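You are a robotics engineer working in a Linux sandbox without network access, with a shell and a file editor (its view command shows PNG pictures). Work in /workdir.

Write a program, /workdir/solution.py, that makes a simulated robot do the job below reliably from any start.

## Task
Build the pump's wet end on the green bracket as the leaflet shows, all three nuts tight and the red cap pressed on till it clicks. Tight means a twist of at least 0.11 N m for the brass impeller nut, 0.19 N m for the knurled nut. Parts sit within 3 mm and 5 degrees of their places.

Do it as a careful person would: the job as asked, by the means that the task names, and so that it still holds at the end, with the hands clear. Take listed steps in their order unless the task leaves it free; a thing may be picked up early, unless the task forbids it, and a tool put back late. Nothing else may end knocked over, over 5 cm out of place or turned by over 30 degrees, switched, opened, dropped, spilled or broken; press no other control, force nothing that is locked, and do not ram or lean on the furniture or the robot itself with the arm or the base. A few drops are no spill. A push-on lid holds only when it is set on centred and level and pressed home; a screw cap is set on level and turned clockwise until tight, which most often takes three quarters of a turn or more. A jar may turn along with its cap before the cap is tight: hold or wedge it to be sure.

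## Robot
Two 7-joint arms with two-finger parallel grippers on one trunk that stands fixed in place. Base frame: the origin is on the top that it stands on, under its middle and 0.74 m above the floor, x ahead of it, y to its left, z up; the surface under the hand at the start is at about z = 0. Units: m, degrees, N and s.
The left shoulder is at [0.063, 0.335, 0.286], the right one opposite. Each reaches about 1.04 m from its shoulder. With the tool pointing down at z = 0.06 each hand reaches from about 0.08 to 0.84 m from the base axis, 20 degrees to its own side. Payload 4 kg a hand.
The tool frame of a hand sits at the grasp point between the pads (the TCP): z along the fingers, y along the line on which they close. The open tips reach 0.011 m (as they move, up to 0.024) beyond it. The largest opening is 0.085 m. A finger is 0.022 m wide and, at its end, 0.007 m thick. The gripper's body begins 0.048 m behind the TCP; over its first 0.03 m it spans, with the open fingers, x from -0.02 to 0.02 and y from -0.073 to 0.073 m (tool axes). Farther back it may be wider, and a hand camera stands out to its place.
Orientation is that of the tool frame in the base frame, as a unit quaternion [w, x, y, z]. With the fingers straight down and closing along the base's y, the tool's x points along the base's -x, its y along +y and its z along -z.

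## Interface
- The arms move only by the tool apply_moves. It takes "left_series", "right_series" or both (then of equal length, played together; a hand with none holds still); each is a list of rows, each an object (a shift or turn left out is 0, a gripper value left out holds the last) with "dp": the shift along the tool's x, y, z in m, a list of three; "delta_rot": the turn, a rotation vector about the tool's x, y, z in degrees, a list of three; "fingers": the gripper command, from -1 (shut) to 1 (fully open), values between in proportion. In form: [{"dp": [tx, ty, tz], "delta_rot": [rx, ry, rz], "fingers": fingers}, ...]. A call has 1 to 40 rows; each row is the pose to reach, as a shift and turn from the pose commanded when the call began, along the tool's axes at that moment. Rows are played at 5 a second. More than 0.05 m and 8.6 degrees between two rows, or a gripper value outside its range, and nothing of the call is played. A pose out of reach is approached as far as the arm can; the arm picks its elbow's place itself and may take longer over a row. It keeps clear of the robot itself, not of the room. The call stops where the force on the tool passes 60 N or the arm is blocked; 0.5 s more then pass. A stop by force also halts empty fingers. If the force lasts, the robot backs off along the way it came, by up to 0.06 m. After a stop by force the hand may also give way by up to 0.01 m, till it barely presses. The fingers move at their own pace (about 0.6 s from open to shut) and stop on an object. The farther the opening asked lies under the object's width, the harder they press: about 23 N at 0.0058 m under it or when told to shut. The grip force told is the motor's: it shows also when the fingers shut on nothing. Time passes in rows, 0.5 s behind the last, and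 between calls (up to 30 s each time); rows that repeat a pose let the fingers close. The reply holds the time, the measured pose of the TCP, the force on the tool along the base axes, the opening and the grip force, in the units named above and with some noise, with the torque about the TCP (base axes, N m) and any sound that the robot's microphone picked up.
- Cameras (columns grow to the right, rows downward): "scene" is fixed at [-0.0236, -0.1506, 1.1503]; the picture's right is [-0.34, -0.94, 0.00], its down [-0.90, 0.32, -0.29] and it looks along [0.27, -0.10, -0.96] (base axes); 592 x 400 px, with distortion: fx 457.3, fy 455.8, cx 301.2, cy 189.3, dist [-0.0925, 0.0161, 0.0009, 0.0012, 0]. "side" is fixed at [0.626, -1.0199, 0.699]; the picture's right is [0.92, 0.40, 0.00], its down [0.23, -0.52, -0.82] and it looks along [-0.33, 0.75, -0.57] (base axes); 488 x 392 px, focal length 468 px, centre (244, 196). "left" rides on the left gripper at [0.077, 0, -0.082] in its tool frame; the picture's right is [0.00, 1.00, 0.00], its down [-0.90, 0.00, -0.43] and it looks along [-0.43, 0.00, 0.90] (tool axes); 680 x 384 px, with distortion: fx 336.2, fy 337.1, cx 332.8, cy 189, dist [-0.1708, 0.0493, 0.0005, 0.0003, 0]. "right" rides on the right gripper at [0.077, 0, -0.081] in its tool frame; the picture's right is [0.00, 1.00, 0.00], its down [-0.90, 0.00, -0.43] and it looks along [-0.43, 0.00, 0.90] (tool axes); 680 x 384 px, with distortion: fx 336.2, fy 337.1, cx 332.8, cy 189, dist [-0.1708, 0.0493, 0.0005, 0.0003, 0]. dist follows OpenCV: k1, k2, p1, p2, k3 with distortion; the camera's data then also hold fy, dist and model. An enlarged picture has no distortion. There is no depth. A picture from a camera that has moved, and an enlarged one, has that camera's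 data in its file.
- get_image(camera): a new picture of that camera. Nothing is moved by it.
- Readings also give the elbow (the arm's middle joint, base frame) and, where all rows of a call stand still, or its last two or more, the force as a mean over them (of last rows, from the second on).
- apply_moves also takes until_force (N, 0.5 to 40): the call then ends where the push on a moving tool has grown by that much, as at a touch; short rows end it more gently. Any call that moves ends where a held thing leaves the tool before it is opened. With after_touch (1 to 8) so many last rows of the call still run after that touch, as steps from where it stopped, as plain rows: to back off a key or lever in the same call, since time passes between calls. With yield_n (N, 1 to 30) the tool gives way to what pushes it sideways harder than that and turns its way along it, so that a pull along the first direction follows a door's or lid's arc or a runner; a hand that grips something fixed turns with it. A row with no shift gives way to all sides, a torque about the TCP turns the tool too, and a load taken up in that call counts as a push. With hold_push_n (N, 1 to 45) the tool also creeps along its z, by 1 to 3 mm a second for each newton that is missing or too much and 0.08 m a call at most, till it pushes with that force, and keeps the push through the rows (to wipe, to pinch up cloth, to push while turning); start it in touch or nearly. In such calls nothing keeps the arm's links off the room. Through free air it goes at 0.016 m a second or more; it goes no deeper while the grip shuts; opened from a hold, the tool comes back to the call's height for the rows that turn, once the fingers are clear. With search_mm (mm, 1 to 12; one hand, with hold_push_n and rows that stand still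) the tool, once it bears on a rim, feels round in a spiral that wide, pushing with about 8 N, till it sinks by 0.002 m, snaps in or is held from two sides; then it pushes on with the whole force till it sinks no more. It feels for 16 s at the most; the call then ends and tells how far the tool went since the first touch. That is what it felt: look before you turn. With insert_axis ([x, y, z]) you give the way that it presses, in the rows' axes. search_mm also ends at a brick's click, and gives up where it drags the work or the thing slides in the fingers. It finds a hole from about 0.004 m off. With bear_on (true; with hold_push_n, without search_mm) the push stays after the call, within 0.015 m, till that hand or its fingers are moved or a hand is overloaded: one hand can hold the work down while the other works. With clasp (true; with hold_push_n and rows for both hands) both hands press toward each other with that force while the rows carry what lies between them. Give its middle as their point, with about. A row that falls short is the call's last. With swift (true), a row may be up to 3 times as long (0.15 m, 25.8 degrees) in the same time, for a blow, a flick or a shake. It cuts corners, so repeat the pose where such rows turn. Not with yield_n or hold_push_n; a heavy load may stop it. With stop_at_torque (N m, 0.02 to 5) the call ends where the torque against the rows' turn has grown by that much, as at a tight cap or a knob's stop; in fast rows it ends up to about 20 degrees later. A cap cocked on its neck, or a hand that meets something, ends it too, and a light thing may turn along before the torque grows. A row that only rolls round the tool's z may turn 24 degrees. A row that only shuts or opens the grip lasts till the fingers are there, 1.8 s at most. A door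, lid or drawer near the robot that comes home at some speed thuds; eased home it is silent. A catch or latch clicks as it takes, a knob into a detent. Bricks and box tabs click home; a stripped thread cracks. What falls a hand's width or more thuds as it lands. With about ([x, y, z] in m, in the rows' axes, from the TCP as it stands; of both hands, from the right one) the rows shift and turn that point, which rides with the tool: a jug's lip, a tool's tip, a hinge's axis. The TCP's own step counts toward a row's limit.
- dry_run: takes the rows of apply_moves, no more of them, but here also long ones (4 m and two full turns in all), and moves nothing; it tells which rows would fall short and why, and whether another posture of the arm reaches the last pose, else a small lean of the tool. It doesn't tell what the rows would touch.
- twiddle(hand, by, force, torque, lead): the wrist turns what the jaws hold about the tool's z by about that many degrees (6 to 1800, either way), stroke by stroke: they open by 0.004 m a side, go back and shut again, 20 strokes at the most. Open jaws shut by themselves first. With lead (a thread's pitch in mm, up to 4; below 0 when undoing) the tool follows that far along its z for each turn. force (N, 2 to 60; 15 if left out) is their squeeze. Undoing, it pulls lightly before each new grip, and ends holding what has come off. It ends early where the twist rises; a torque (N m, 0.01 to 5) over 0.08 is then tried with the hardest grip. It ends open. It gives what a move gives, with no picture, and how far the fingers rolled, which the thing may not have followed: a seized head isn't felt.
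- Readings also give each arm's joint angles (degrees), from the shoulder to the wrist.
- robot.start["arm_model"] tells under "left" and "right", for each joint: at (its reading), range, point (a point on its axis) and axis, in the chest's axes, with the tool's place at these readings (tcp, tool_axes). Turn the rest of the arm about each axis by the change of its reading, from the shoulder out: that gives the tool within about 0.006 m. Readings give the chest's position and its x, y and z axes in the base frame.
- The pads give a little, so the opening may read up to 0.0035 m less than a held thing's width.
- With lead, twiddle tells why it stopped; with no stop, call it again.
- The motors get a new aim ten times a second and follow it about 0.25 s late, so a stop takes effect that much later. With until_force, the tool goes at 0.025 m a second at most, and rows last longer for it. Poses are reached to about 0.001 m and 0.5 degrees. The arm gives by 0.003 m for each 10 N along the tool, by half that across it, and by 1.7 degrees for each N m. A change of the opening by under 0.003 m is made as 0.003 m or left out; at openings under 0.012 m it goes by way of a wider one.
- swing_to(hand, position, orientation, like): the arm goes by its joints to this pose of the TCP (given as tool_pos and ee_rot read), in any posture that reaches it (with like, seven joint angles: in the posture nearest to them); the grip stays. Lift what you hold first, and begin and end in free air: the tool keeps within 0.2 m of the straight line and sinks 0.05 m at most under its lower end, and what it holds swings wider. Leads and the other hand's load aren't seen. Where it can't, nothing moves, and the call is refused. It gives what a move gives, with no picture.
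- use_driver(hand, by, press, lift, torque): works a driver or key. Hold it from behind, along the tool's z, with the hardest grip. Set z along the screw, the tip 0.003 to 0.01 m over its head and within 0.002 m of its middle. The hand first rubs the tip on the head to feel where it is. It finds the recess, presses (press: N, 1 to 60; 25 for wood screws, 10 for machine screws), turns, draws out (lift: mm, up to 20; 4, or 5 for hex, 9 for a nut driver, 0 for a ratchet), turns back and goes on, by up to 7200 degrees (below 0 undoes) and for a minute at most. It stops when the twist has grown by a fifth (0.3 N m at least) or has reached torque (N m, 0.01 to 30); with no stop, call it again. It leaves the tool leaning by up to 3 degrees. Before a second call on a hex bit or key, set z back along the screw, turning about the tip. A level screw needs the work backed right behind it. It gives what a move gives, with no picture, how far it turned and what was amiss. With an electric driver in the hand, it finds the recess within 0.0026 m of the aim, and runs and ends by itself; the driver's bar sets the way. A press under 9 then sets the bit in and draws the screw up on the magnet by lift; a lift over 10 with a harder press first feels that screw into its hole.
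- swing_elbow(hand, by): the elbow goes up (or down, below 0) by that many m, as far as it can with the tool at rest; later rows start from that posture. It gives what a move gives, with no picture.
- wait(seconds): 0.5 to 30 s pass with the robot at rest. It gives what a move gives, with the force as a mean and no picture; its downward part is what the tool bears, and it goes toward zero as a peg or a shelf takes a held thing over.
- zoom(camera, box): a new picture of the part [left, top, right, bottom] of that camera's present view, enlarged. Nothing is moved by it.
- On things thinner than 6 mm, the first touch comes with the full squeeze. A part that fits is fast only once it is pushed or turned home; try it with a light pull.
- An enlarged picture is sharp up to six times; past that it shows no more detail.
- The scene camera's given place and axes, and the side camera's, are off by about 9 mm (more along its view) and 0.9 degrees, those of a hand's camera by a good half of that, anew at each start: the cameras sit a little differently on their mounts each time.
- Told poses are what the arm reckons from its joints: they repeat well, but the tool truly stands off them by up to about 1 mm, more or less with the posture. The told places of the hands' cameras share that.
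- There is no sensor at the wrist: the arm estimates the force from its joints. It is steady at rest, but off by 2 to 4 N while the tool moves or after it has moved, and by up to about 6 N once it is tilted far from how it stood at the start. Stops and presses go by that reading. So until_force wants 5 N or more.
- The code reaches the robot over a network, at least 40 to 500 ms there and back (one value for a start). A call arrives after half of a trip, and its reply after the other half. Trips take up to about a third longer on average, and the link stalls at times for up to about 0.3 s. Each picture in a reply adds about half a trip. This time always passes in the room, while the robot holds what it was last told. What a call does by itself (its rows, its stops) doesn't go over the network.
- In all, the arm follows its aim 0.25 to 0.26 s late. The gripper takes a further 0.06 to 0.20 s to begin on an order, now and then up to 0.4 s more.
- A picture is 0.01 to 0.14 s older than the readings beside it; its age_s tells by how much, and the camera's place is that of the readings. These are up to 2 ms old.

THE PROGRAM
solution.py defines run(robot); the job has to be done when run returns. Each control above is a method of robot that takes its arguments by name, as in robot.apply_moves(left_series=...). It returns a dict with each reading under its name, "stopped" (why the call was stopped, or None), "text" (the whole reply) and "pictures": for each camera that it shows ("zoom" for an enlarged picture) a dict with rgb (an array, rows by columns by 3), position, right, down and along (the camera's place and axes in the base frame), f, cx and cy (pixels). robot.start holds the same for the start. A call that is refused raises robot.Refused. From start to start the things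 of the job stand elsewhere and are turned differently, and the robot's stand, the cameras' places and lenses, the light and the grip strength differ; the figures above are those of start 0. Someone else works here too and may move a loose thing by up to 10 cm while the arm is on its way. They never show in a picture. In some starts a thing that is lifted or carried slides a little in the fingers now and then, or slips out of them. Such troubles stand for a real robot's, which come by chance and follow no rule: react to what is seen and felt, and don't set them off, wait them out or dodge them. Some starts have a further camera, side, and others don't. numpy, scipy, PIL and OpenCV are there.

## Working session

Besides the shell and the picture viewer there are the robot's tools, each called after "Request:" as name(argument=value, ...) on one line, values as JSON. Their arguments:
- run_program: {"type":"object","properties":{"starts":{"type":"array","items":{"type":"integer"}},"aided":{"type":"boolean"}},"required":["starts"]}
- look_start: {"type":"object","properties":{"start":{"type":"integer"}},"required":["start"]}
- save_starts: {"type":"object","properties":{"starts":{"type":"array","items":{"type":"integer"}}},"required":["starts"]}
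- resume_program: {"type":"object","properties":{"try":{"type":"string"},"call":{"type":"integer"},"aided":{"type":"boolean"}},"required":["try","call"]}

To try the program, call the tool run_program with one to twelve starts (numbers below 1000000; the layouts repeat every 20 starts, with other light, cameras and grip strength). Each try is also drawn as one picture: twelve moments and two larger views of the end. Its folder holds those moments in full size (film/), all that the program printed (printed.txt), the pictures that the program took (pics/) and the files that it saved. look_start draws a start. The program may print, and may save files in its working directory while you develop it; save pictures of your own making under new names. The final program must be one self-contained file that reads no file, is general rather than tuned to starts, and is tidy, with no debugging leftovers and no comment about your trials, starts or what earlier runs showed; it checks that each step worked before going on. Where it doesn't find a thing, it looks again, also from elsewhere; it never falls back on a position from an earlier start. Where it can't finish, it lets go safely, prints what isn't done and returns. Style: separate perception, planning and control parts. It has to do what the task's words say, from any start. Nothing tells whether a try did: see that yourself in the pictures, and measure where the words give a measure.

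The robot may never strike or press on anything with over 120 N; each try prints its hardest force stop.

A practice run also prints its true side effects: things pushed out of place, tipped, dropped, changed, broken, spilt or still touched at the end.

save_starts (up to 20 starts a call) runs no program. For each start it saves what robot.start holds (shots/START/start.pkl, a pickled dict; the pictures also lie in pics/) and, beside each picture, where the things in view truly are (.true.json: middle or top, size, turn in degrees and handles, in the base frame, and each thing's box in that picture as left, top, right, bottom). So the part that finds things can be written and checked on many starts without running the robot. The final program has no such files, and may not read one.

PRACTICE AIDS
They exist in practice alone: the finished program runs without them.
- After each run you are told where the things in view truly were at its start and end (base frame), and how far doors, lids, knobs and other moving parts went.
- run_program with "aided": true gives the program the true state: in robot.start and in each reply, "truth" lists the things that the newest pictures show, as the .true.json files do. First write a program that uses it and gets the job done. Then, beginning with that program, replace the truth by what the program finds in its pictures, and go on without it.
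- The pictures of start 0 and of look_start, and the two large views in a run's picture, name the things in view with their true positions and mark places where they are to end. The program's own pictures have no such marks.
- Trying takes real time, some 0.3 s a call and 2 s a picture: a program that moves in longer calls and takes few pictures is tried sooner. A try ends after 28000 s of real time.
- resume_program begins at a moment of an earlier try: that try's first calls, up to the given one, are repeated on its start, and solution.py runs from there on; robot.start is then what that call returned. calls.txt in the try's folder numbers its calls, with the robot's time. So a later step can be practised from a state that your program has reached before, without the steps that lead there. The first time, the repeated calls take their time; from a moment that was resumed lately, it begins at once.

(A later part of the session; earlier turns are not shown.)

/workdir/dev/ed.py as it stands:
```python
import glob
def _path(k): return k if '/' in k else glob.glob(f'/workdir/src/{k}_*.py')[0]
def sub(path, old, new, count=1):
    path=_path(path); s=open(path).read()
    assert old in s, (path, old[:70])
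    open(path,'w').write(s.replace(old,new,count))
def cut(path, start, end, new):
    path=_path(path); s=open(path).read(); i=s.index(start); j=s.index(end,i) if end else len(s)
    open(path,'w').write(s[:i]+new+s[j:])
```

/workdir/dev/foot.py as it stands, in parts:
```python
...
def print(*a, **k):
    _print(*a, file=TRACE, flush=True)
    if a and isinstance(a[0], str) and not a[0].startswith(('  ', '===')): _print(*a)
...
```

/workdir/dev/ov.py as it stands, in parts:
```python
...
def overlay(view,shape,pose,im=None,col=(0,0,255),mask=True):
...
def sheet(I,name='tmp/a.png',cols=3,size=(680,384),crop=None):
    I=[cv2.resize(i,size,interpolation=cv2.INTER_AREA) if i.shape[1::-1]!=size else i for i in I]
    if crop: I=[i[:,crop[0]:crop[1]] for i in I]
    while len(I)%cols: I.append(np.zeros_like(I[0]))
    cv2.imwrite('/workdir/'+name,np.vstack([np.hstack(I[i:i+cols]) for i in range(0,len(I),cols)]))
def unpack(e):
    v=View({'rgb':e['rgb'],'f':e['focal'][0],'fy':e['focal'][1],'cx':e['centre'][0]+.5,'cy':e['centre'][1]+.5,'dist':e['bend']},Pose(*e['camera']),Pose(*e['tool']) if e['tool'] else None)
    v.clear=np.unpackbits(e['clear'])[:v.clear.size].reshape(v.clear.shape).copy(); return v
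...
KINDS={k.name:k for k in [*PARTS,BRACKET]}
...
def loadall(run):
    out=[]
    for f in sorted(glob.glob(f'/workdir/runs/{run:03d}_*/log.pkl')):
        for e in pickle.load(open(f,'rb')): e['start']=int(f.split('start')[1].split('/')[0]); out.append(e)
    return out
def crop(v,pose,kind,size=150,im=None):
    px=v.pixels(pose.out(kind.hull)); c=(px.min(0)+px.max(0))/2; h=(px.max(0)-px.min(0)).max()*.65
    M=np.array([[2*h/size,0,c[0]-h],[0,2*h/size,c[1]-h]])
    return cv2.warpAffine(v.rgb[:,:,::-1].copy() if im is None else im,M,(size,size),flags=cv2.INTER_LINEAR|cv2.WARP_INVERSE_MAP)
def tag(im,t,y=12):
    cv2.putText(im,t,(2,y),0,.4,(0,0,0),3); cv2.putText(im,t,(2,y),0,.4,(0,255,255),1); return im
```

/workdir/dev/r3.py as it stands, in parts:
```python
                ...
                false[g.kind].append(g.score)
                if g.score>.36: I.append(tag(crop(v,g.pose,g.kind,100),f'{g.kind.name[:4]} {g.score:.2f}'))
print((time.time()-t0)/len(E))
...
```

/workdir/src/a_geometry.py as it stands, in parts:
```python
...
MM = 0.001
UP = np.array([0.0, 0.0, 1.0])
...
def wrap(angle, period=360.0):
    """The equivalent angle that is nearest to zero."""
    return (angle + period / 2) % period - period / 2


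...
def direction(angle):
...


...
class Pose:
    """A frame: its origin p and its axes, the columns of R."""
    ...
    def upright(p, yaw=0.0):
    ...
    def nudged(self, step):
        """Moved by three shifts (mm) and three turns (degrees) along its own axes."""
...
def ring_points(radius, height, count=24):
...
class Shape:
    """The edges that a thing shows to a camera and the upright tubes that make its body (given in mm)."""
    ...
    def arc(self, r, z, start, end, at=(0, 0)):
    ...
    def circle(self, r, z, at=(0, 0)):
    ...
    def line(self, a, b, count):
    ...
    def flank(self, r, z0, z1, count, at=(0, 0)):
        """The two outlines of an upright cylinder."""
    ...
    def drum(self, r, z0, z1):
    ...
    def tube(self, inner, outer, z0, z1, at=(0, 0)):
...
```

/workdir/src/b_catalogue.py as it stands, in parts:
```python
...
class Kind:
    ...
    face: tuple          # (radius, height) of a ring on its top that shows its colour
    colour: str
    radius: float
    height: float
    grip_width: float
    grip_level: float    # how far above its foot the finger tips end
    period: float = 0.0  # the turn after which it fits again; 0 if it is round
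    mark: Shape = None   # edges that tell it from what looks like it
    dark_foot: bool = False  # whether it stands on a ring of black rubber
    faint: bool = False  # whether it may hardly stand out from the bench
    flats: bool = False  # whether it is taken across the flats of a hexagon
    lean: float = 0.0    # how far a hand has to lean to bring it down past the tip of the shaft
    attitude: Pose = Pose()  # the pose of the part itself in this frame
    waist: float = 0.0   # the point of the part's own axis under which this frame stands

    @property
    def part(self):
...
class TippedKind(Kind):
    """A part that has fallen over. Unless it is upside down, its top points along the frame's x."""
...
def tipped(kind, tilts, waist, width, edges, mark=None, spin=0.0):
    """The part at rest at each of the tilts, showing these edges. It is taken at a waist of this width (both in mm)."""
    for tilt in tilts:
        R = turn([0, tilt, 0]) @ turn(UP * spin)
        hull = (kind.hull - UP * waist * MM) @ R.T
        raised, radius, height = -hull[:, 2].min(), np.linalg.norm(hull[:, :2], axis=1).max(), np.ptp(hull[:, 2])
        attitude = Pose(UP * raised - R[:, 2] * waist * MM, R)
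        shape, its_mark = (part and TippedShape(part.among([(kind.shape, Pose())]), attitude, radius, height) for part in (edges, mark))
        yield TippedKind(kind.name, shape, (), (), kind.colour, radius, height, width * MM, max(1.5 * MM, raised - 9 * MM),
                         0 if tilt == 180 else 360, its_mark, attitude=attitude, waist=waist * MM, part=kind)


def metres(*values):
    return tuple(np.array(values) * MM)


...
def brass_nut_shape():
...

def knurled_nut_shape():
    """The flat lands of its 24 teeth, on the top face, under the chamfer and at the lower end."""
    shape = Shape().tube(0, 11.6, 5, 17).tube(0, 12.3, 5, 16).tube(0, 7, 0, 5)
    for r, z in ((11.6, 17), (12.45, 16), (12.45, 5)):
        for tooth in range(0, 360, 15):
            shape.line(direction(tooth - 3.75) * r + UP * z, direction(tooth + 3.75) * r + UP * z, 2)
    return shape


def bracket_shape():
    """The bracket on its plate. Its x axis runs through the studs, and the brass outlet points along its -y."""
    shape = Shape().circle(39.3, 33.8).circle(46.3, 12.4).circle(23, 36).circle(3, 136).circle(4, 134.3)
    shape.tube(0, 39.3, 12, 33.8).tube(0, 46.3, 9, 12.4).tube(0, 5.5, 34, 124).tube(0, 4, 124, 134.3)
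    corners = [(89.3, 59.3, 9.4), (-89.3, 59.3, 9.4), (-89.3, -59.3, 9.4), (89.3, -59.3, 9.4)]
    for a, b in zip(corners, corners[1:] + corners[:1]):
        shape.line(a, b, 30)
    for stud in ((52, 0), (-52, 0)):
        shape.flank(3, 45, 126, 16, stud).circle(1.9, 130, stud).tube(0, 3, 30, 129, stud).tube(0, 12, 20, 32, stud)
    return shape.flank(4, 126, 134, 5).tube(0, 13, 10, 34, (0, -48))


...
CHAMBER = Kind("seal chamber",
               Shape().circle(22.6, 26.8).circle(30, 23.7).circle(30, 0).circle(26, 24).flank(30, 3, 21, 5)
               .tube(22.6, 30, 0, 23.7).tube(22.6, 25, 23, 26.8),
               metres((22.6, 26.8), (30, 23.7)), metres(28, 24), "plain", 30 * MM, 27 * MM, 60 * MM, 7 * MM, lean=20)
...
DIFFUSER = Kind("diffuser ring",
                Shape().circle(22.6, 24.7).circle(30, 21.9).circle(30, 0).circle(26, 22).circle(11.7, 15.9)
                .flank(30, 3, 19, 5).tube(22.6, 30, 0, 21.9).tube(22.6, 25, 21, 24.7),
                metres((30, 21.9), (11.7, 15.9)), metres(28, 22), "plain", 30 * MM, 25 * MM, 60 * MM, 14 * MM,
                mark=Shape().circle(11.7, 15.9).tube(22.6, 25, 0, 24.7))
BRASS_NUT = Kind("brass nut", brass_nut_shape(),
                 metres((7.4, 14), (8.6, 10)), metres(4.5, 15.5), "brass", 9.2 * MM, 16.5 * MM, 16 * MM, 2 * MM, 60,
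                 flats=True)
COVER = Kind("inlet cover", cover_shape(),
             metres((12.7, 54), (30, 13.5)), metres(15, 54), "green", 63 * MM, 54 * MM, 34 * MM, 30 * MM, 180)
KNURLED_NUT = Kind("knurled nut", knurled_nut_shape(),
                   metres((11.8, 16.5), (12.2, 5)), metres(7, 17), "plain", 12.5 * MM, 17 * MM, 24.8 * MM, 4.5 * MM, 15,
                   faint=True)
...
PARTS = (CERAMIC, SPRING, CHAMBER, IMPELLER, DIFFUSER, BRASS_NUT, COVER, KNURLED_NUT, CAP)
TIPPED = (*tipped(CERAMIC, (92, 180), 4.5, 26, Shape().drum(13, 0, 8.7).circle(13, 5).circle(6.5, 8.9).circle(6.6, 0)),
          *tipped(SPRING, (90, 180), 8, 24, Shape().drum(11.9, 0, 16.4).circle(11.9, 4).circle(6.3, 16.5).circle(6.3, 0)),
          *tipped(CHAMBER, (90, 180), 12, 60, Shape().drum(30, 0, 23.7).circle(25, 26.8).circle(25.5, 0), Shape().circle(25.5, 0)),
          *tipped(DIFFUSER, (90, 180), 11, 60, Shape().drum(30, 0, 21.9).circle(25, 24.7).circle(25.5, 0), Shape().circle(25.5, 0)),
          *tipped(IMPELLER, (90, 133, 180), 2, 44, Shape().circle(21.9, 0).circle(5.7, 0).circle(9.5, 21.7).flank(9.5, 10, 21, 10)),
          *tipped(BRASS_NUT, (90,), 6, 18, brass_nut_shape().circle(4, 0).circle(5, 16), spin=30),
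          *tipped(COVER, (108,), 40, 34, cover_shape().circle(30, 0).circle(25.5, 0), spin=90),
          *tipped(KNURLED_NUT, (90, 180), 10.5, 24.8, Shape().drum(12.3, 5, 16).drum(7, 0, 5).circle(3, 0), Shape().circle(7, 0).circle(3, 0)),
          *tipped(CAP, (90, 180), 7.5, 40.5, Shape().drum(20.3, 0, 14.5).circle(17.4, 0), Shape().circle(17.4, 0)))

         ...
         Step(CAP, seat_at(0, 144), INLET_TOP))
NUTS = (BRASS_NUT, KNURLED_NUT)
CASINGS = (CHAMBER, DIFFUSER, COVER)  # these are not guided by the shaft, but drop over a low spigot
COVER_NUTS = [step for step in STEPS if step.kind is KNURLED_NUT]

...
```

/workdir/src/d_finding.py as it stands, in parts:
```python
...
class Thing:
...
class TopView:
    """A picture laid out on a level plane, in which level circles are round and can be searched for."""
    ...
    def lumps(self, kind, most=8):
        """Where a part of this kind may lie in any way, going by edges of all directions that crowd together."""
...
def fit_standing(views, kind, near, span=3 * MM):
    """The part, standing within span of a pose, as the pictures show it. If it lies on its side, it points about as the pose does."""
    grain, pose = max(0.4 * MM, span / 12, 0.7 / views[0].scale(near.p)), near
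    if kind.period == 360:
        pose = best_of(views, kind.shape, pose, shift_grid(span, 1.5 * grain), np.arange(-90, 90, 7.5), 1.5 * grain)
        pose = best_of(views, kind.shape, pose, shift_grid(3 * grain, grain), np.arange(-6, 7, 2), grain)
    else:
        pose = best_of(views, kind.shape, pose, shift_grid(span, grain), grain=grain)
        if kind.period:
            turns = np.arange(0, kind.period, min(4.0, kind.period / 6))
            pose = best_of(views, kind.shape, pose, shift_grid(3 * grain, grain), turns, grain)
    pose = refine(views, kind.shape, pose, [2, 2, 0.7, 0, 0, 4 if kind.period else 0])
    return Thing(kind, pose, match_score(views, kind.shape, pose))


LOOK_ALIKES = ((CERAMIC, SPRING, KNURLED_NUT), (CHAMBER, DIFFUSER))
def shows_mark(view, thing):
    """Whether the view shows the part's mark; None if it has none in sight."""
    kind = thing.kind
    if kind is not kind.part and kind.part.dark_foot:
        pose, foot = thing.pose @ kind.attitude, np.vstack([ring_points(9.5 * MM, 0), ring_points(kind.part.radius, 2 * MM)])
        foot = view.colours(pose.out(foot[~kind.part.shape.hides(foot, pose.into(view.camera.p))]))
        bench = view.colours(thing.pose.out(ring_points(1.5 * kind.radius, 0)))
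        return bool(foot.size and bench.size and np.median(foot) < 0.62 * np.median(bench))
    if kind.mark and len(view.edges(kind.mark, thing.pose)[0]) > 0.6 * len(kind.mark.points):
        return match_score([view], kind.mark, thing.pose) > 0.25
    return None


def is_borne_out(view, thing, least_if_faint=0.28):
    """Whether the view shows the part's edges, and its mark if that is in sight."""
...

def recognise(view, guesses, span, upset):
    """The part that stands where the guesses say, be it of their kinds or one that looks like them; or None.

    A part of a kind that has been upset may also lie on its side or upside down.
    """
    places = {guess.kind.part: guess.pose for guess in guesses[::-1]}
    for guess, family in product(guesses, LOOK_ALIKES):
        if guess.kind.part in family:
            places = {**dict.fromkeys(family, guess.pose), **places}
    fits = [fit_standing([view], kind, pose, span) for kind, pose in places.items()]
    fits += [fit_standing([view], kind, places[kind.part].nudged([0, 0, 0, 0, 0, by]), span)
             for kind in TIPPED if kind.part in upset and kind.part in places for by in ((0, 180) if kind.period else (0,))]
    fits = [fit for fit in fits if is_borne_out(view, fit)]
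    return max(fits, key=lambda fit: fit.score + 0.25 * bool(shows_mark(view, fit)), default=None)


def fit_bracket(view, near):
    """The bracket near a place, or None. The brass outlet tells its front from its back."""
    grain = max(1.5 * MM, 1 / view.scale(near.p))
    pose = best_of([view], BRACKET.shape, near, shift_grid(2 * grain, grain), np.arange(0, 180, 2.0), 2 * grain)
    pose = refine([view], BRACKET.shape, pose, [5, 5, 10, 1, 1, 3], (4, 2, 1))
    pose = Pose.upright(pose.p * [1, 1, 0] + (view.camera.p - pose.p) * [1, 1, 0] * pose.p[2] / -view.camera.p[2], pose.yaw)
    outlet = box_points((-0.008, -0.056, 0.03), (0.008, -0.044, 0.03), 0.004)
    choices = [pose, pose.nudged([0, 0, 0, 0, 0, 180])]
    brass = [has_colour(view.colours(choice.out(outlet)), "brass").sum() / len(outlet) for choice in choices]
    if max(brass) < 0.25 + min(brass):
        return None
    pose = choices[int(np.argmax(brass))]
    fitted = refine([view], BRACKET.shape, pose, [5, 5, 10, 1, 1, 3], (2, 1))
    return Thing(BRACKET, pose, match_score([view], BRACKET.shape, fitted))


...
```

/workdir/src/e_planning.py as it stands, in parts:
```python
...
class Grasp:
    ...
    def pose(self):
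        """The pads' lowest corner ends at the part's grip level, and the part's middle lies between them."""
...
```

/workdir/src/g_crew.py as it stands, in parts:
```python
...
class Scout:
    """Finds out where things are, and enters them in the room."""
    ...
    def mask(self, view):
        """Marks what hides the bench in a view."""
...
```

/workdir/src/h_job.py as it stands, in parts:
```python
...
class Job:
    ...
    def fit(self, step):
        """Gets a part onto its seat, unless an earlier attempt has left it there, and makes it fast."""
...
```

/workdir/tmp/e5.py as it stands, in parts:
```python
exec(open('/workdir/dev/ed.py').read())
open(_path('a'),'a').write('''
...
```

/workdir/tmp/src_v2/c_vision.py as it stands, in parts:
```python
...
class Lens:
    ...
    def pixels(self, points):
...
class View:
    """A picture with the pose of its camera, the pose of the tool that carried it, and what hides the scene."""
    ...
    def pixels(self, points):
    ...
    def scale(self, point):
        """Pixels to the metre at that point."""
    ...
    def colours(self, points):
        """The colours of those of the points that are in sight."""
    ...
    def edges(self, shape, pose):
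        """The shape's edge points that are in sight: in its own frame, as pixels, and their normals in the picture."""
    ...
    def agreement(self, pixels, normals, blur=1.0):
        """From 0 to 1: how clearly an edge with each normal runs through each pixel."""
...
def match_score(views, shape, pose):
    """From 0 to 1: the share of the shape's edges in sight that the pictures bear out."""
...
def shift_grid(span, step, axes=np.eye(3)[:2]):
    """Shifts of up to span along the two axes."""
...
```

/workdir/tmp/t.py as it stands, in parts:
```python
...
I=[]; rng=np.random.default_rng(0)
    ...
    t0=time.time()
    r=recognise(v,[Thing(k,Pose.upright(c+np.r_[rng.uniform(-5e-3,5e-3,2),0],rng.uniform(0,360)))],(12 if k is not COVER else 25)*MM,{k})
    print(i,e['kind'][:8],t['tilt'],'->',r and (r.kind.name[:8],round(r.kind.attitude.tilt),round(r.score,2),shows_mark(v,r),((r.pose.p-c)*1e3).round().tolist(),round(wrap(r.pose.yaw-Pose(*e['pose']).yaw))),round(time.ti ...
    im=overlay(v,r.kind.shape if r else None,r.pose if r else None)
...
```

View /workdir/tmp/a.png

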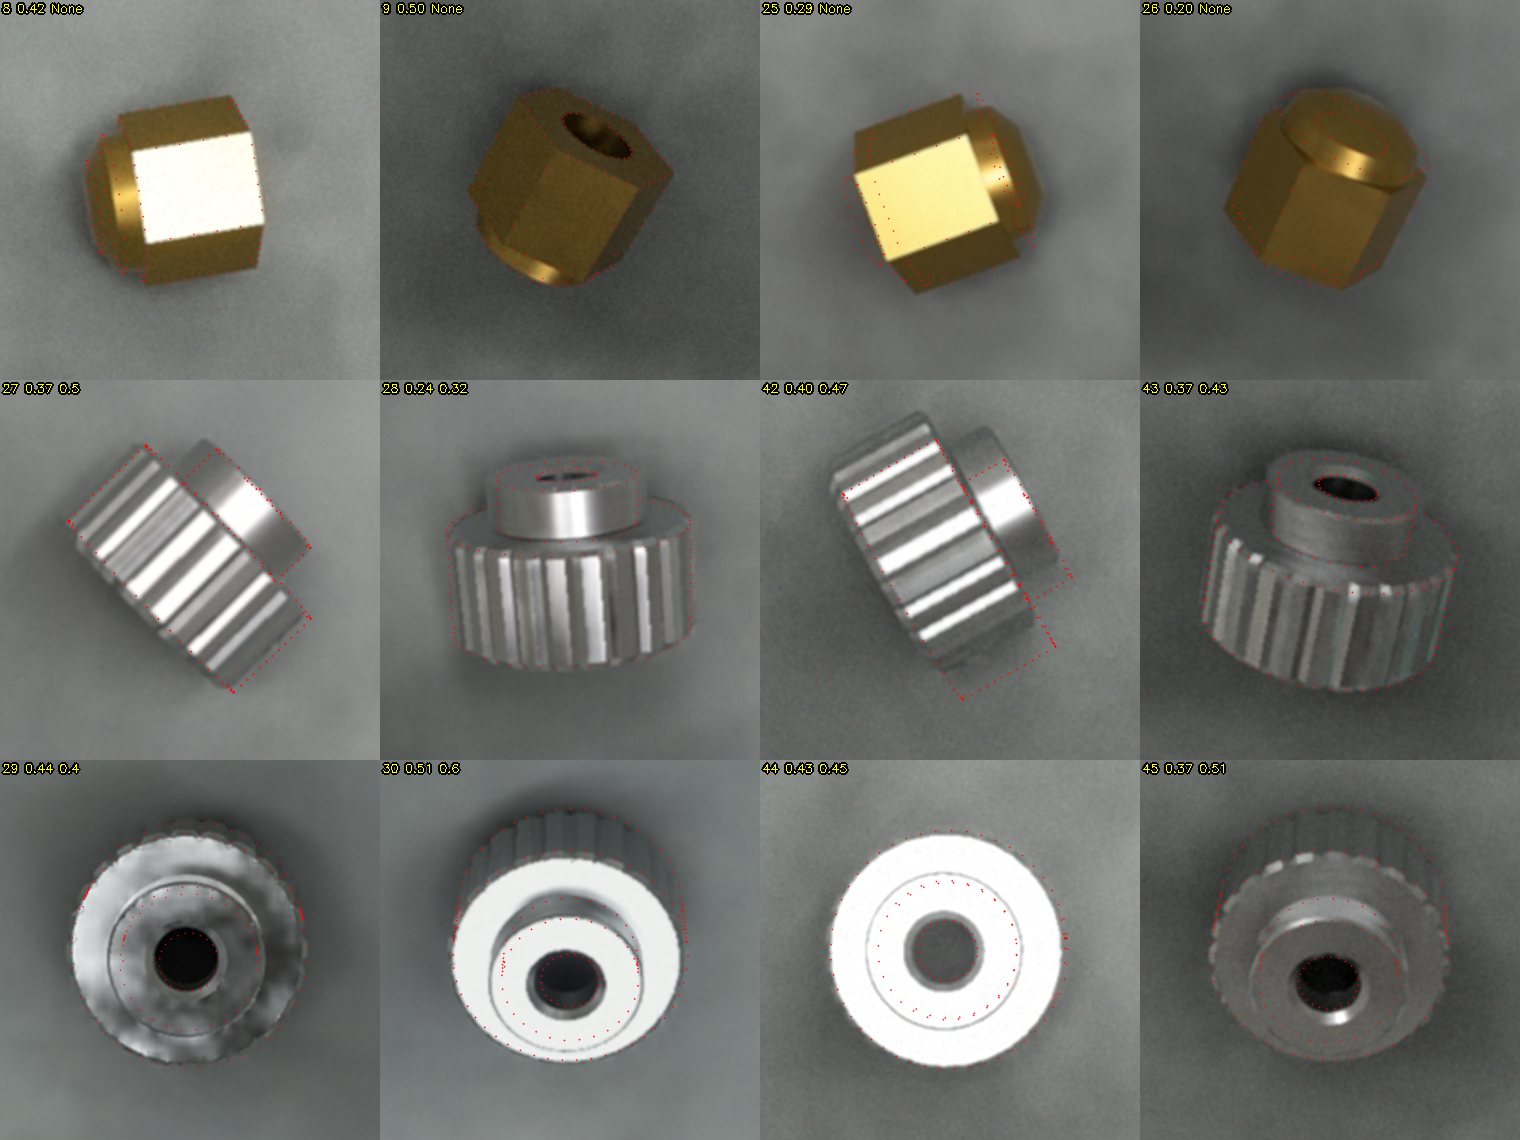

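```bash
cd /workdir && cat > tmp/e.py <<'E'
exec(open('/workdir/dev/ed.py').read())
sub('b','.tube(0, 12.3, 5, 16).tube(0, 7, 0, 5)','.tube(0, 12.3, 5, 16).tube(0, 7.8, 0, 5)')
sub('b','def bracket_shape():','''def knurled_nut_flank():
    """The nut from its side, where the grooves between its teeth show best."""
    shape = Shape().drum(12.3, 5.5, 16.5).drum(7.9, 0, 5).circle(3.3, 0)
    for tooth in range(0, 360, 12):
        shape.line(direction(tooth) * 12.3 + UP * 5, direction(tooth) * 12.3 + UP * 17, 7)
    return shape


def bracket_shape():''')
sub('b','''          *tipped(KNURLED_NUT, (90, 180), 10.5, 24.8, Shape().drum(12.3, 5, 16).drum(7, 0, 5).circle(3, 0), Shape().circle(7, 0).circle(3, 0)),
''','''          *tipped(KNURLED_NUT, (90,), 10.5, 24.8, knurled_nut_flank(), Shape().drum(7.9, 0, 5)),
          *tipped(KNURLED_NUT, (180,), 10.5, 24.8, Shape().circle(12, 5).circle(7.8, 0).circle(3.3, 0), Shape().circle(7.8, 0).circle(3.3, 0)),
''')
sub('b','brass_nut_shape().circle(4, 0).circle(5, 16)','brass_nut_shape().circle(4, 0).circle(3.5, 16.5).flank(7.3, 12.5, 14, 3)')
sub('b','''0 if tilt == 180 else 360, its_mark, attitude''','''0 if tilt == 180 else 360, its_mark, faint=tilt < 180 and kind in (CHAMBER, *NUTS), attitude''')
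sub('b','TIPPED = (*','''NUTS = (BRASS_NUT, KNURLED_NUT)
CASINGS = (CHAMBER, DIFFUSER, COVER)  # these are not guided by the shaft, but drop over a low spigot
TIPPED = (*''')
sub('b','''NUTS = (BRASS_NUT, KNURLED_NUT)
CASINGS = (CHAMBER, DIFFUSER, COVER)  # these are not guided by the shaft, but drop over a low spigot
COVER_NUTS''','COVER_NUTS')
cut('d','def recognise(','def fit_bracket(','''def recognise(view, guesses, span, possible):
    """Which of the possible kinds stands where the guesses say, be it one that they name or one that looks like it; or None."""
    places = {guess.kind.part: guess.pose for guess in guesses[::-1]}
    for guess, family in product(guesses, LOOK_ALIKES):
        if guess.kind.part in family:
            places = {**dict.fromkeys(family, guess.pose), **places}
    fits = [fit_standing([view], kind, places[kind.part].nudged([0, 0, 0, 0, 0, by]), span)
            for kind in possible if kind.part in places for by in ((0, 180) if kind.period == 360 else (0,))]
    fits = [fit for fit in fits if is_borne_out(view, fit)]
    return max(fits, key=lambda fit: fit.score + bool(shows_mark(view, fit)) * (0.25 if fit.kind in PARTS else 0.35), default=None)


''')
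E
python tmp/e.py; sed -i 's/\*MM,{k})/*MM,[x for x in PARTS+TIPPED if x.part is k or x in PARTS[PARTS.index(k):]])/' tmp/t.py; sed -i "s/^    print(i,e/    if not r or r.kind.part is not k or abs(r.kind.attitude.tilt-t['tilt'])>5 or k in NUTS or k is CHAMBER: print(i,e/" tmp/t.py; python tmp/t.py
cat > tmp/t3.py <<'E'
exec(open('/workdir/dev/ov.py').read()); import collections
C=collections.Counter(); I=[]
for e in loadall(21)+loadall(17):
    if e['tag']!='rec' or 'kind' not in e: continue
    k=KINDS[e['kind']]; v=unpack(e); p=Pose(*e['pose'])
    r=recognise(v,[Thing(k,p)],4*MM,[x for x in PARTS+TIPPED if x.part is k])
    C[k.name, r and round(r.kind.attitude.tilt)]+=1
    if r and r.kind is not k:
        I.append(tag(tag(crop(v,p,k,160,overlay(v,r.kind.shape,r.pose)),f"{e['start']} {k.name[:6]} {round(r.kind.attitude.tilt)}"),f"{e['score']:.2f} {r.score:.2f}",26))
print(sorted(C.items(),key=str)); sheet(I[:60],'tmp/b.png',cols=10,size=(160,160))
E
python tmp/t3.py
```

```text
6 spring s 180 -> ('spring s', 0, 0.7, True, [1.0, 0.0, -1.0], 111) 0.2
8 brass nu 90 -> ('brass nu', 90, 0.41, None, [2.0, 0.0, -0.0], 70) 0.2
9 brass nu 90 -> ('brass nu', 90, 0.49, None, [0.0, 0.0, 0.0], 160) 0.2
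16 seal cha 90 -> ('seal cha', 90, 0.31, None, [-8.0, -6.0, -0.0], 0) 0.3
17 seal cha 90 -> ('seal cha', 90, 0.28, True, [1.0, -1.0, -0.0], 178) 0.3
25 brass nu 90 -> ('brass nu', 90, 0.4, None, [0.0, -0.0, -0.0], -100) 0.2
26 brass nu 90 -> ('brass nu', 90, 0.32, None, [0.0, 1.0, -0.0], 170) 0.2
27 knurled  90 -> ('knurled ', 90, 0.47, True, [1.0, 2.0, -1.0], 0) 0.3
28 knurled  90 -> None 0.3
29 knurled  180 -> ('knurled ', 180, 0.71, True, [-1.0, -0.0, -1.0], 168) 0.3
30 knurled  180 -> ('knurled ', 180, 0.88, True, [-1.0, 0.0, -1.0], -90) 0.3
35 seal cha 90 -> ('seal cha', 90, 0.29, None, [-5.0, -11.0, 0.0], 2) 0.2
36 seal cha 90 -> ('seal cha', 90, 0.52, True, [0.0, 0.0, -1.0], 0) 0.3
42 knurled  90 -> ('knurled ', 90, 0.47, True, [2.0, 3.0, -0.0], -1) 0.3
43 knurled  90 -> ('knurled ', 90, 0.41, True, [2.0, 3.0, -1.0], 0) 0.3
44 knurled  180 -> ('knurled ', 180, 0.83, True, [2.0, 1.0, -0.0], 41) 0.3
45 knurled  180 -> ('knurled ', 180, 0.45, True, [2.0, 0.0, 0.0], 162) 0.3
46 brass nu 90 -> None 0.1
53 seal cha 90 -> ('seal cha', 90, 0.32, None, [-6.0, -10.0, -0.0], 1) 0.3
54 seal cha 90 -> ('seal cha', 90, 0.46, None, [-1.0, 1.0, -0.0], 0) 0.3
[(('brass nut', 0), 34), (('ceramic seal ring', 0), 37), (('diffuser ring', 0), 48), (('diffuser ring', 180), 60), (('impeller', 0), 148), (('inlet cover', 0), 28), (('knurled nut', 0), 63), (('knurled nut', 180), 8), (('knurled nut', 90), 1), (('knurled nut', None), 1), (('red cap', 0), 17), (('seal chamber', 0), 21), (('seal chamber', 180), 21), (('seal chamber', 90), 2), (('spring seal', 0), 40)]
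```

View /workdir/tmp/b.png

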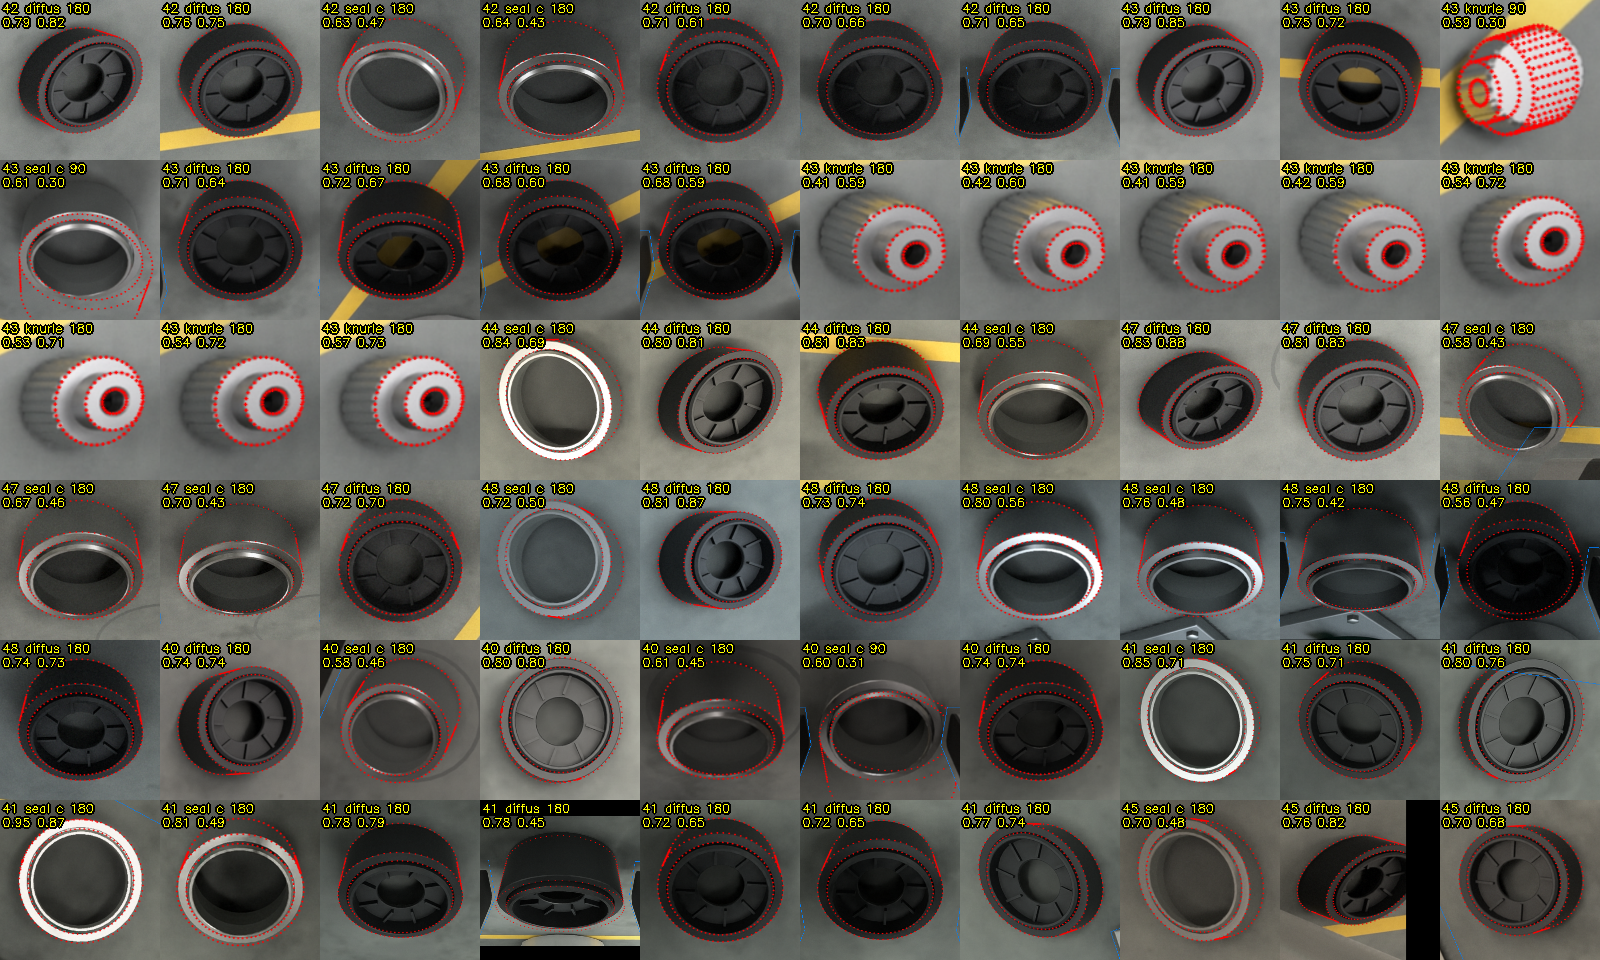

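```bash
cd /workdir && cat > tmp/e.py <<'E'
exec(open('/workdir/dev/ed.py').read())
sub('b','(90, 180), 12, 60, Shape().drum(30, 0, 23.7).circle(25, 26.8).circle(25.5, 0), Shape().circle(25.5, 0))','(90,), 12, 60, Shape().drum(30, 0, 23.7).circle(25, 26.8).circle(25.5, 0))')
sub('b','(90, 180), 11, 60, Shape().drum(30, 0, 21.9).circle(25, 24.7).circle(25.5, 0), Shape().circle(25.5, 0))','(90,), 11, 60, Shape().drum(30, 0, 21.9).circle(25, 24.7).circle(25.5, 0))')
sub('b','brass_nut_shape().circle(4, 0).circle(3.5, 16.5).flank(7.3, 12.5, 14, 3), spin=30','brass_nut_flank(), spin=30')
sub('b','def knurled_nut_shape():','''def brass_nut_flank():
    """The nut as it lies on a flat: the edges of its upper half, and its dome."""
    shape = Shape().circle(4, 0).tube(0, 8.6, 0, 12).arc(7, 14.3, 60, 240)
    corners = [direction(angle) * 16 / np.sqrt(3) for angle in (60, 120, 180, 240)]
    for a, b in zip(corners, corners[1:]):
        shape.line(a, b, 7).line(a + UP * 12, b + UP * 12, 7)
    for corner in corners:
        shape.line(corner, corner + UP * 12, 9)
    for side in (direction(60), direction(240)):
        shape.line(side * 7.6 + UP * 12, side * 7 + UP * 14.3, 3).line(side * 7 + UP * 14.3, side * 3.5 + UP * 16.5, 5)
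    return shape.line(direction(60) * 3.5 + UP * 16.5, direction(240) * 3.5 + UP * 16.5, 5)


def knurled_nut_shape():''')
sub('d','np.arange(-90, 90, 7.5)','np.arange(-45, 45, 7.5)')
sub('d','((0, 180) if kind.period == 360','(range(0, 360, 90) if kind.period == 360')
E
python tmp/e.py; python tmp/t.py | grep -v "diffuser 180"; cat > tmp/t4.py <<'E'
exec(open('/workdir/dev/ov.py').read())
L=[e for e in loadall(25)+loadall(24) if e['tag']=='tip' and e['truth']]
for i in (8,9,25,26,27,28,42,43,16,17,35,53,6,7,4,5):
    e=L[i]; v=unpack(e); c=np.array(e['truth']['centre'])*[1,1,0]; p=Pose.upright(c,Pose(*e['pose']).yaw)
    out=[]
    for k in PARTS+TIPPED:
        if k.name!=e['kind']: continue
        for by in (range(0,360,90) if k.period==360 else (0,)):
            f=fit_standing([v],k,p.nudged([0,0,0,0,0,by]),8*MM); out.append((round(k.attitude.tilt),round(wrap(f.pose.yaw-p.yaw)),round(f.score,2),k.mark and round(match_score([v],k.mark,f.pose),2)))
    print(i,e['kind'][:7],out)
E
python tmp/t4.py
```

```text
6 spring s 180 -> ('spring s', 0, 0.7, True, [1.0, 0.0, -1.0], 111) 0.3
8 brass nu 90 -> ('brass nu', 90, 0.67, None, [0.0, -0.0, 0.0], 160) 0.2
9 brass nu 90 -> ('brass nu', 90, 0.5, None, [0.0, 0.0, 0.0], 160) 0.2
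16 seal cha 90 -> ('seal cha', 90, 0.31, None, [-8.0, -6.0, -0.0], 0) 0.3
17 seal cha 90 -> ('seal cha', 90, 0.4, None, [-0.0, 1.0, -0.0], -1) 0.3
25 brass nu 90 -> ('brass nu', 90, 0.67, None, [0.0, 1.0, -0.0], 170) 0.2
26 brass nu 90 -> ('brass nu', 90, 0.46, None, [0.0, 1.0, 0.0], 170) 0.2
27 knurled  90 -> ('knurled ', 90, 0.47, True, [1.0, 2.0, -1.0], 0) 0.4
28 knurled  90 -> None 0.4
29 knurled  180 -> ('knurled ', 180, 0.71, True, [-1.0, -0.0, -1.0], 168) 0.4
30 knurled  180 -> ('knurled ', 180, 0.88, True, [-1.0, 0.0, -1.0], -90) 0.4
35 seal cha 90 -> ('seal cha', 90, 0.29, None, [-5.0, -11.0, 0.0], 2) 0.3
36 seal cha 90 -> ('seal cha', 90, 0.52, None, [0.0, 0.0, -1.0], 0) 0.4
42 knurled  90 -> ('knurled ', 90, 0.47, True, [2.0, 3.0, -0.0], -1) 0.4
43 knurled  90 -> ('knurled ', 90, 0.41, True, [2.0, 3.0, -1.0], 0) 0.4
44 knurled  180 -> ('knurled ', 180, 0.83, True, [2.0, 1.0, -0.0], 41) 0.4
45 knurled  180 -> ('knurled ', 180, 0.45, True, [2.0, 0.0, 0.0], 162) 0.4
46 brass nu 90 -> None 0.1
53 seal cha 90 -> ('seal cha', 90, 0.32, None, [-6.0, -10.0, -0.0], 1) 0.4
54 seal cha 90 -> ('seal cha', 90, 0.46, None, [-1.0, 1.0, -0.0], 0) 0.4
8 brass n [(0, 41, 0.27, None), (90, -20, 0.49, None), (90, 70, 0.41, None), (90, 160, 0.67, None), (90, -110, 0.42, None)]
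9 brass n [(0, 5, 0.23, None), (90, -20, 0.3, None), (90, 68, 0.15, None), (90, 160, 0.5, None), (90, -105, 0.18, None)]
25 brass n [(0, 53, 0.25, None), (90, -10, 0.43, None), (90, 80, 0.39, None), (90, 170, 0.67, None), (90, -100, 0.4, None)]
26 brass n [(0, 0, 0.16, None), (90, -10, 0.36, None), (90, 85, 0.21, None), (90, 170, 0.46, None), (90, -103, 0.2, None)]
27 knurled [(0, 10, 0.18, None), (90, 2, 0.45, 0.33), (90, 89, 0.24, 0.33), (90, -179, 0.41, 0.13), (90, -89, 0.27, 0.54), (180, 0, 0.2, 0.2)]
28 knurled [(0, 2, 0.11, None), (90, 0, 0.28, 0.16), (90, 89, 0.15, 0.26), (90, 179, 0.29, 0.01), (90, -88, 0.26, 0.55), (180, 0, 0.19, 0.22)]
42 knurled [(0, 8, 0.17, None), (90, 0, 0.48, 0.41), (90, 88, 0.25, 0.32), (90, 179, 0.44, 0.15), (90, -97, 0.24, 0.43), (180, 0, 0.18, 0.18)]
43 knurled [(0, 7, 0.23, None), (90, 0, 0.41, 0.27), (90, 89, 0.27, 0.44), (90, -180, 0.4, 0.0), (90, -91, 0.17, 0.07), (180, 0, 0.22, 0.19)]
16 seal ch [(0, 0, 0.11, None), (90, 0, 0.31, None), (90, 84, 0.13, None), (90, -180, 0.24, None), (90, -92, 0.15, None)]
17 seal ch [(0, 0, 0.08, None), (90, -1, 0.41, None), (90, 83, 0.15, None), (90, -180, 0.29, None), (90, -96, 0.16, None)]
35 seal ch [(0, 0, 0.07, None), (90, 0, 0.3, None), (90, 84, 0.08, None), (90, 179, 0.26, None), (90, -86, 0.11, None)]
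53 seal ch [(0, 0, 0.09, None), (90, 0, 0.5, None), (90, 85, 0.19, None), (90, -180, 0.35, None), (90, -85, 0.18, None)]
6 spring  [(0, 0, 0.68, 0.36), (90, 4, 0.26, None), (90, 101, 0.21, None), (90, -175, 0.25, None), (90, -105, 0.16, None), (180, 0, 0.72, None)]
7 spring  [(0, 0, 0.66, 0.43), (90, 38, 0.22, None), (90, 52, 0.2, None), (90, 157, 0.27, None), (90, -139, 0.18, None), (180, 0, 0.65, None)]
4 spring  [(0, 0, 0.17, 0.14), (90, 0, 0.5, None), (90, 89, 0.15, None), (90, 180, 0.46, None), (90, -83, 0.15, None), (180, 0, 0.07, None)]
5 spring  [(0, 0, 0.2, 0.24), (90, 0, 0.47, None), (90, 97, 0.13, None), (90, 180, 0.42, None), (90, -69, 0.12, None), (180, 0, 0.23, None)]
```

```bash
cd /workdir && cat > tmp/t5.py <<'E'
exec(open('/workdir/dev/ov.py').read())
def ratio(v,p,k): 
    return round(float(np.median(v.colours(p.out(ring_points(9.5*MM,k.height))))/np.median(v.colours(p.out(ring_points(1.6*k.radius,0))))),2)
for n in ('spring seal','ceramic seal ring'):
    print(n,sorted(ratio(unpack(e),Pose(*e['pose']),KINDS[n]) for r in (21,17,16,15,18) for e in loadall(r) if e['tag']=='rec' and e.get('kind')==n))
L=[e for e in loadall(25)+loadall(24) if e['tag']=='tip' and e['truth']]
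for i in (2,3,6,7,23,24):
    e=L[i]; v=unpack(e); k=KINDS[e['kind']]; f=fit_standing([v],k,Pose(np.array(e['truth']['centre'])*[1,1,0])); print(i,ratio(v,f.pose,k))
_a=View.agreement
def ms(v,shape,pose):
    _,px,n=v.edges(shape,pose); blur=max(1,round(.3*MM*v.scale(pose.p))); sl=max(.6,.2*MM*v.scale(pose.p))
    return round(float(np.max([v.agreement(px+n*k*sl,n,blur) for k in (-1,0,1)],axis=0).mean()),2)
for i in (27,28,42,43,16,17,35,8,26):
    e=L[i]; v=unpack(e); c=np.array(e['truth']['centre'])*[1,1,0]; p=Pose.upright(c,Pose(*e['pose']).yaw)
    out=[]
    for k in PARTS+TIPPED:
        if k.name!=e['kind']: continue
        for by in (range(0,360,90) if k.period==360 else (0,)):
            f=fit_standing([v],k,p.nudged([0,0,0,0,0,by]),8*MM); out.append((round(k.attitude.tilt),round(wrap(f.pose.yaw-p.yaw)),ms(v,k.shape,f.pose),k.mark and ms(v,k.mark,f.pose)))
    print(i,round(v.scale(c)*MM,1),e['kind'][:7],out)
E
python tmp/t5.py
```

```text
spring seal [0.57, 0.73, 0.87, 0.96, 1.0, 1.01, 1.05, 1.05, 1.07, 1.08, 1.17, 1.2, 1.22, 1.23, 1.32, 1.43, 1.45, 1.48, 1.5, 1.5, 1.56, 1.57, 1.6, 1.63, 1.66, 1.67, 1.73, 1.76, 2.08, 2.15, 2.18, 2.2, 2.21, 2.26, 2.48, 2.54, 2.6, 2.65, 2.65, 2.66, 2.71, 2.98, 3.28, 3.42]
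ceramic seal ring [1.25, 1.3, 1.49, 1.55, 1.71, 1.74, 1.76, 1.76, 1.79, 1.79, 1.81, 1.83, 1.83, 1.85, 1.86, 1.87, 1.88, 1.89, 1.89, 1.95, 1.95, 1.98, 1.98, 1.99, 2.01, 2.03, 2.04, 2.04, 2.05, 2.06, 2.07, 2.08, 2.11, 2.11, 2.13, 2.15, 2.17, 2.19, 2.19, 2.2, 2.24]
2 0.4
3 0.33
6 0.69
7 0.42
23 0.47
24 0.48
27 4.2 knurled [(0, 10, 0.18, None), (90, 2, 0.45, 0.33), (90, 89, 0.24, 0.33), (90, -179, 0.41, 0.13), (90, -89, 0.27, 0.54), (180, 0, 0.2, 0.2)]
28 5.2 knurled [(0, 2, 0.23, None), (90, 0, 0.37, 0.18), (90, 89, 0.2, 0.28), (90, 179, 0.39, 0.02), (90, -88, 0.29, 0.59), (180, 0, 0.25, 0.24)]
42 4.4 knurled [(0, 8, 0.17, None), (90, 0, 0.48, 0.41), (90, 88, 0.25, 0.32), (90, 179, 0.44, 0.15), (90, -97, 0.24, 0.43), (180, 0, 0.18, 0.18)]
43 4.6 knurled [(0, 7, 0.23, None), (90, 0, 0.41, 0.27), (90, 89, 0.27, 0.44), (90, -180, 0.4, 0.0), (90, -91, 0.17, 0.07), (180, 0, 0.22, 0.19)]
16 1.8 seal ch [(0, 0, 0.11, None), (90, 0, 0.31, None), (90, 84, 0.13, None), (90, -180, 0.24, None), (90, -92, 0.15, None)]
17 2.2 seal ch [(0, 0, 0.08, None), (90, -1, 0.41, None), (90, 83, 0.15, None), (90, -180, 0.29, None), (90, -96, 0.16, None)]
35 2.9 seal ch [(0, 0, 0.07, None), (90, 0, 0.3, None), (90, 84, 0.08, None), (90, 179, 0.26, None), (90, -86, 0.11, None)]
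8 5.1 brass n [(0, 41, 0.33, None), (90, -20, 0.5, None), (90, 70, 0.48, None), (90, 160, 0.7, None), (90, -110, 0.48, None)]
26 5.3 brass n [(0, 0, 0.27, None), (90, -10, 0.44, None), (90, 85, 0.3, None), (90, 170, 0.55, None), (90, -103, 0.27, None)]
```

```bash
cd /workdir && cat > tmp/e.py <<'E'
exec(open('/workdir/dev/ed.py').read())
sub('b','''    dark_foot: bool''','''    mark_worth: float = 0.25  # how much it adds to the score if the mark shows
    dark_foot: bool''')
cut('b','        yield TippedKind(','def metres','''        lies = tilt < 180
        yield TippedKind(kind.name, shape, (), (), kind.colour, radius, height, width * MM, max(1.5 * MM, raised - 9 * MM),
                         period=360 * lies, mark=its_mark, mark_worth=0.06 if lies else 0.35,
                         faint=lies and kind in (CHAMBER, *NUTS), attitude=attitude, waist=waist * MM, part=kind)


''')
sub('d','< 0.62 * np','< 0.72 * np')
sub('d','kind.mark, thing.pose) > 0.25','kind.mark, thing.pose) > (0.12 if kind.period == 360 else 0.25)')
sub('d','bool(shows_mark(view, fit)) * (0.25 if fit.kind in PARTS else 0.35)','fit.kind.mark_worth * bool(shows_mark(view, fit))')
sub('d','shift_grid(3 * grain, grain), np.arange(-6, 7, 2), grain)','shift_grid(5 * MM, grain / 2), np.arange(-4, 5, 2), grain / 2)')
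E
python tmp/e.py; python tmp/t.py | grep -v "diffuser 180"; python tmp/t3.py; cat > tmp/t6.py <<'E'
exec(open('/workdir/dev/ov.py').read()); import time
I=[]
for s,T in ((44,None),(43,None)):
    L=[e for e in loadall(21) if e['start']==s and e['tag']=='scan']
    n=len(L); idx=[i for i in range(n)][-40:]
    print(s,n)
    for e in (L[-8:] if s==44 else L[-4:]):
        v=unpack(e); lf,br=Pose(*e['leaflet']),Pose(*e['bracket'])
        class X: pass
        sc=X(); sc.room=X(); sc.room.leaflet,sc.room.bracket,sc.room.built=lf,br,[]
        Scout.mask(sc,v); t=TopView(v); im=overlay(v,None,None)
        for g in t.lumps(KNURLED_NUT):
            q=v.pixels(g.pose.p+UP*.012).astype(int); cv2.circle(im,tuple(q.tolist()),18,(0,0,255),1); cv2.putText(im,f"{g.score:.2f}",tuple((q+[14,-14]).tolist()),0,.6,(0,255,255),2)
        I.append(im)
sheet(I,'tmp/c.png',cols=3,size=(510,288))
E
python tmp/t6.py
```

```text
8 brass nu 90 -> ('brass nu', 90, 0.67, None, [0.0, -0.0, 0.0], 160) 0.3
9 brass nu 90 -> ('brass nu', 90, 0.5, None, [0.0, 0.0, 0.0], 160) 0.3
16 seal cha 90 -> ('seal cha', 90, 0.31, None, [-8.0, -6.0, -0.0], 0) 0.3
17 seal cha 90 -> ('seal cha', 90, 0.41, None, [-0.0, 1.0, -0.0], -1) 0.5
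25 brass nu 90 -> ('brass nu', 90, 0.67, None, [0.0, 1.0, -0.0], 170) 0.3
26 brass nu 90 -> ('brass nu', 90, 0.46, None, [0.0, 1.0, 0.0], 170) 0.3
27 knurled  90 -> ('knurled ', 90, 0.49, True, [-1.0, 2.0, -1.0], 0) 0.6
28 knurled  90 -> ('knurled ', 90, 0.29, True, [1.0, 1.0, -0.0], -2) 0.6
29 knurled  180 -> ('knurled ', 180, 0.71, True, [-1.0, -0.0, -1.0], 168) 0.6
30 knurled  180 -> ('knurled ', 180, 0.88, True, [-1.0, 0.0, -1.0], -90) 0.6
35 seal cha 90 -> ('seal cha', 90, 0.29, None, [-5.0, -11.0, 0.0], 2) 0.4
36 seal cha 90 -> ('seal cha', 90, 0.52, None, [0.0, 0.0, -1.0], 0) 0.5
42 knurled  90 -> ('knurled ', 90, 0.48, True, [-0.0, 4.0, -0.0], 0) 0.5
43 knurled  90 -> ('knurled ', 90, 0.41, True, [2.0, 3.0, -1.0], 0) 0.5
44 knurled  180 -> ('knurled ', 180, 0.83, True, [2.0, 1.0, -0.0], 41) 0.5
45 knurled  180 -> ('knurled ', 180, 0.45, True, [2.0, 0.0, 0.0], 162) 0.6
46 brass nu 90 -> None 0.2
53 seal cha 90 -> ('seal cha', 90, 0.34, None, [-6.0, -12.0, 0.0], 1) 0.5
54 seal cha 90 -> ('seal cha', 90, 0.47, None, [-1.0, 1.0, -0.0], 0) 0.5
[(('brass nut', 0), 34), (('ceramic seal ring', 0), 37), (('diffuser ring', 0), 108), (('impeller', 0), 148), (('inlet cover', 0), 28), (('knurled nut', 0), 64), (('knurled nut', 180), 8), (('knurled nut', None), 1), (('red cap', 0), 17), (('seal chamber', 0), 44), (('spring seal', 0), 40)]
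44 17
43 287
```

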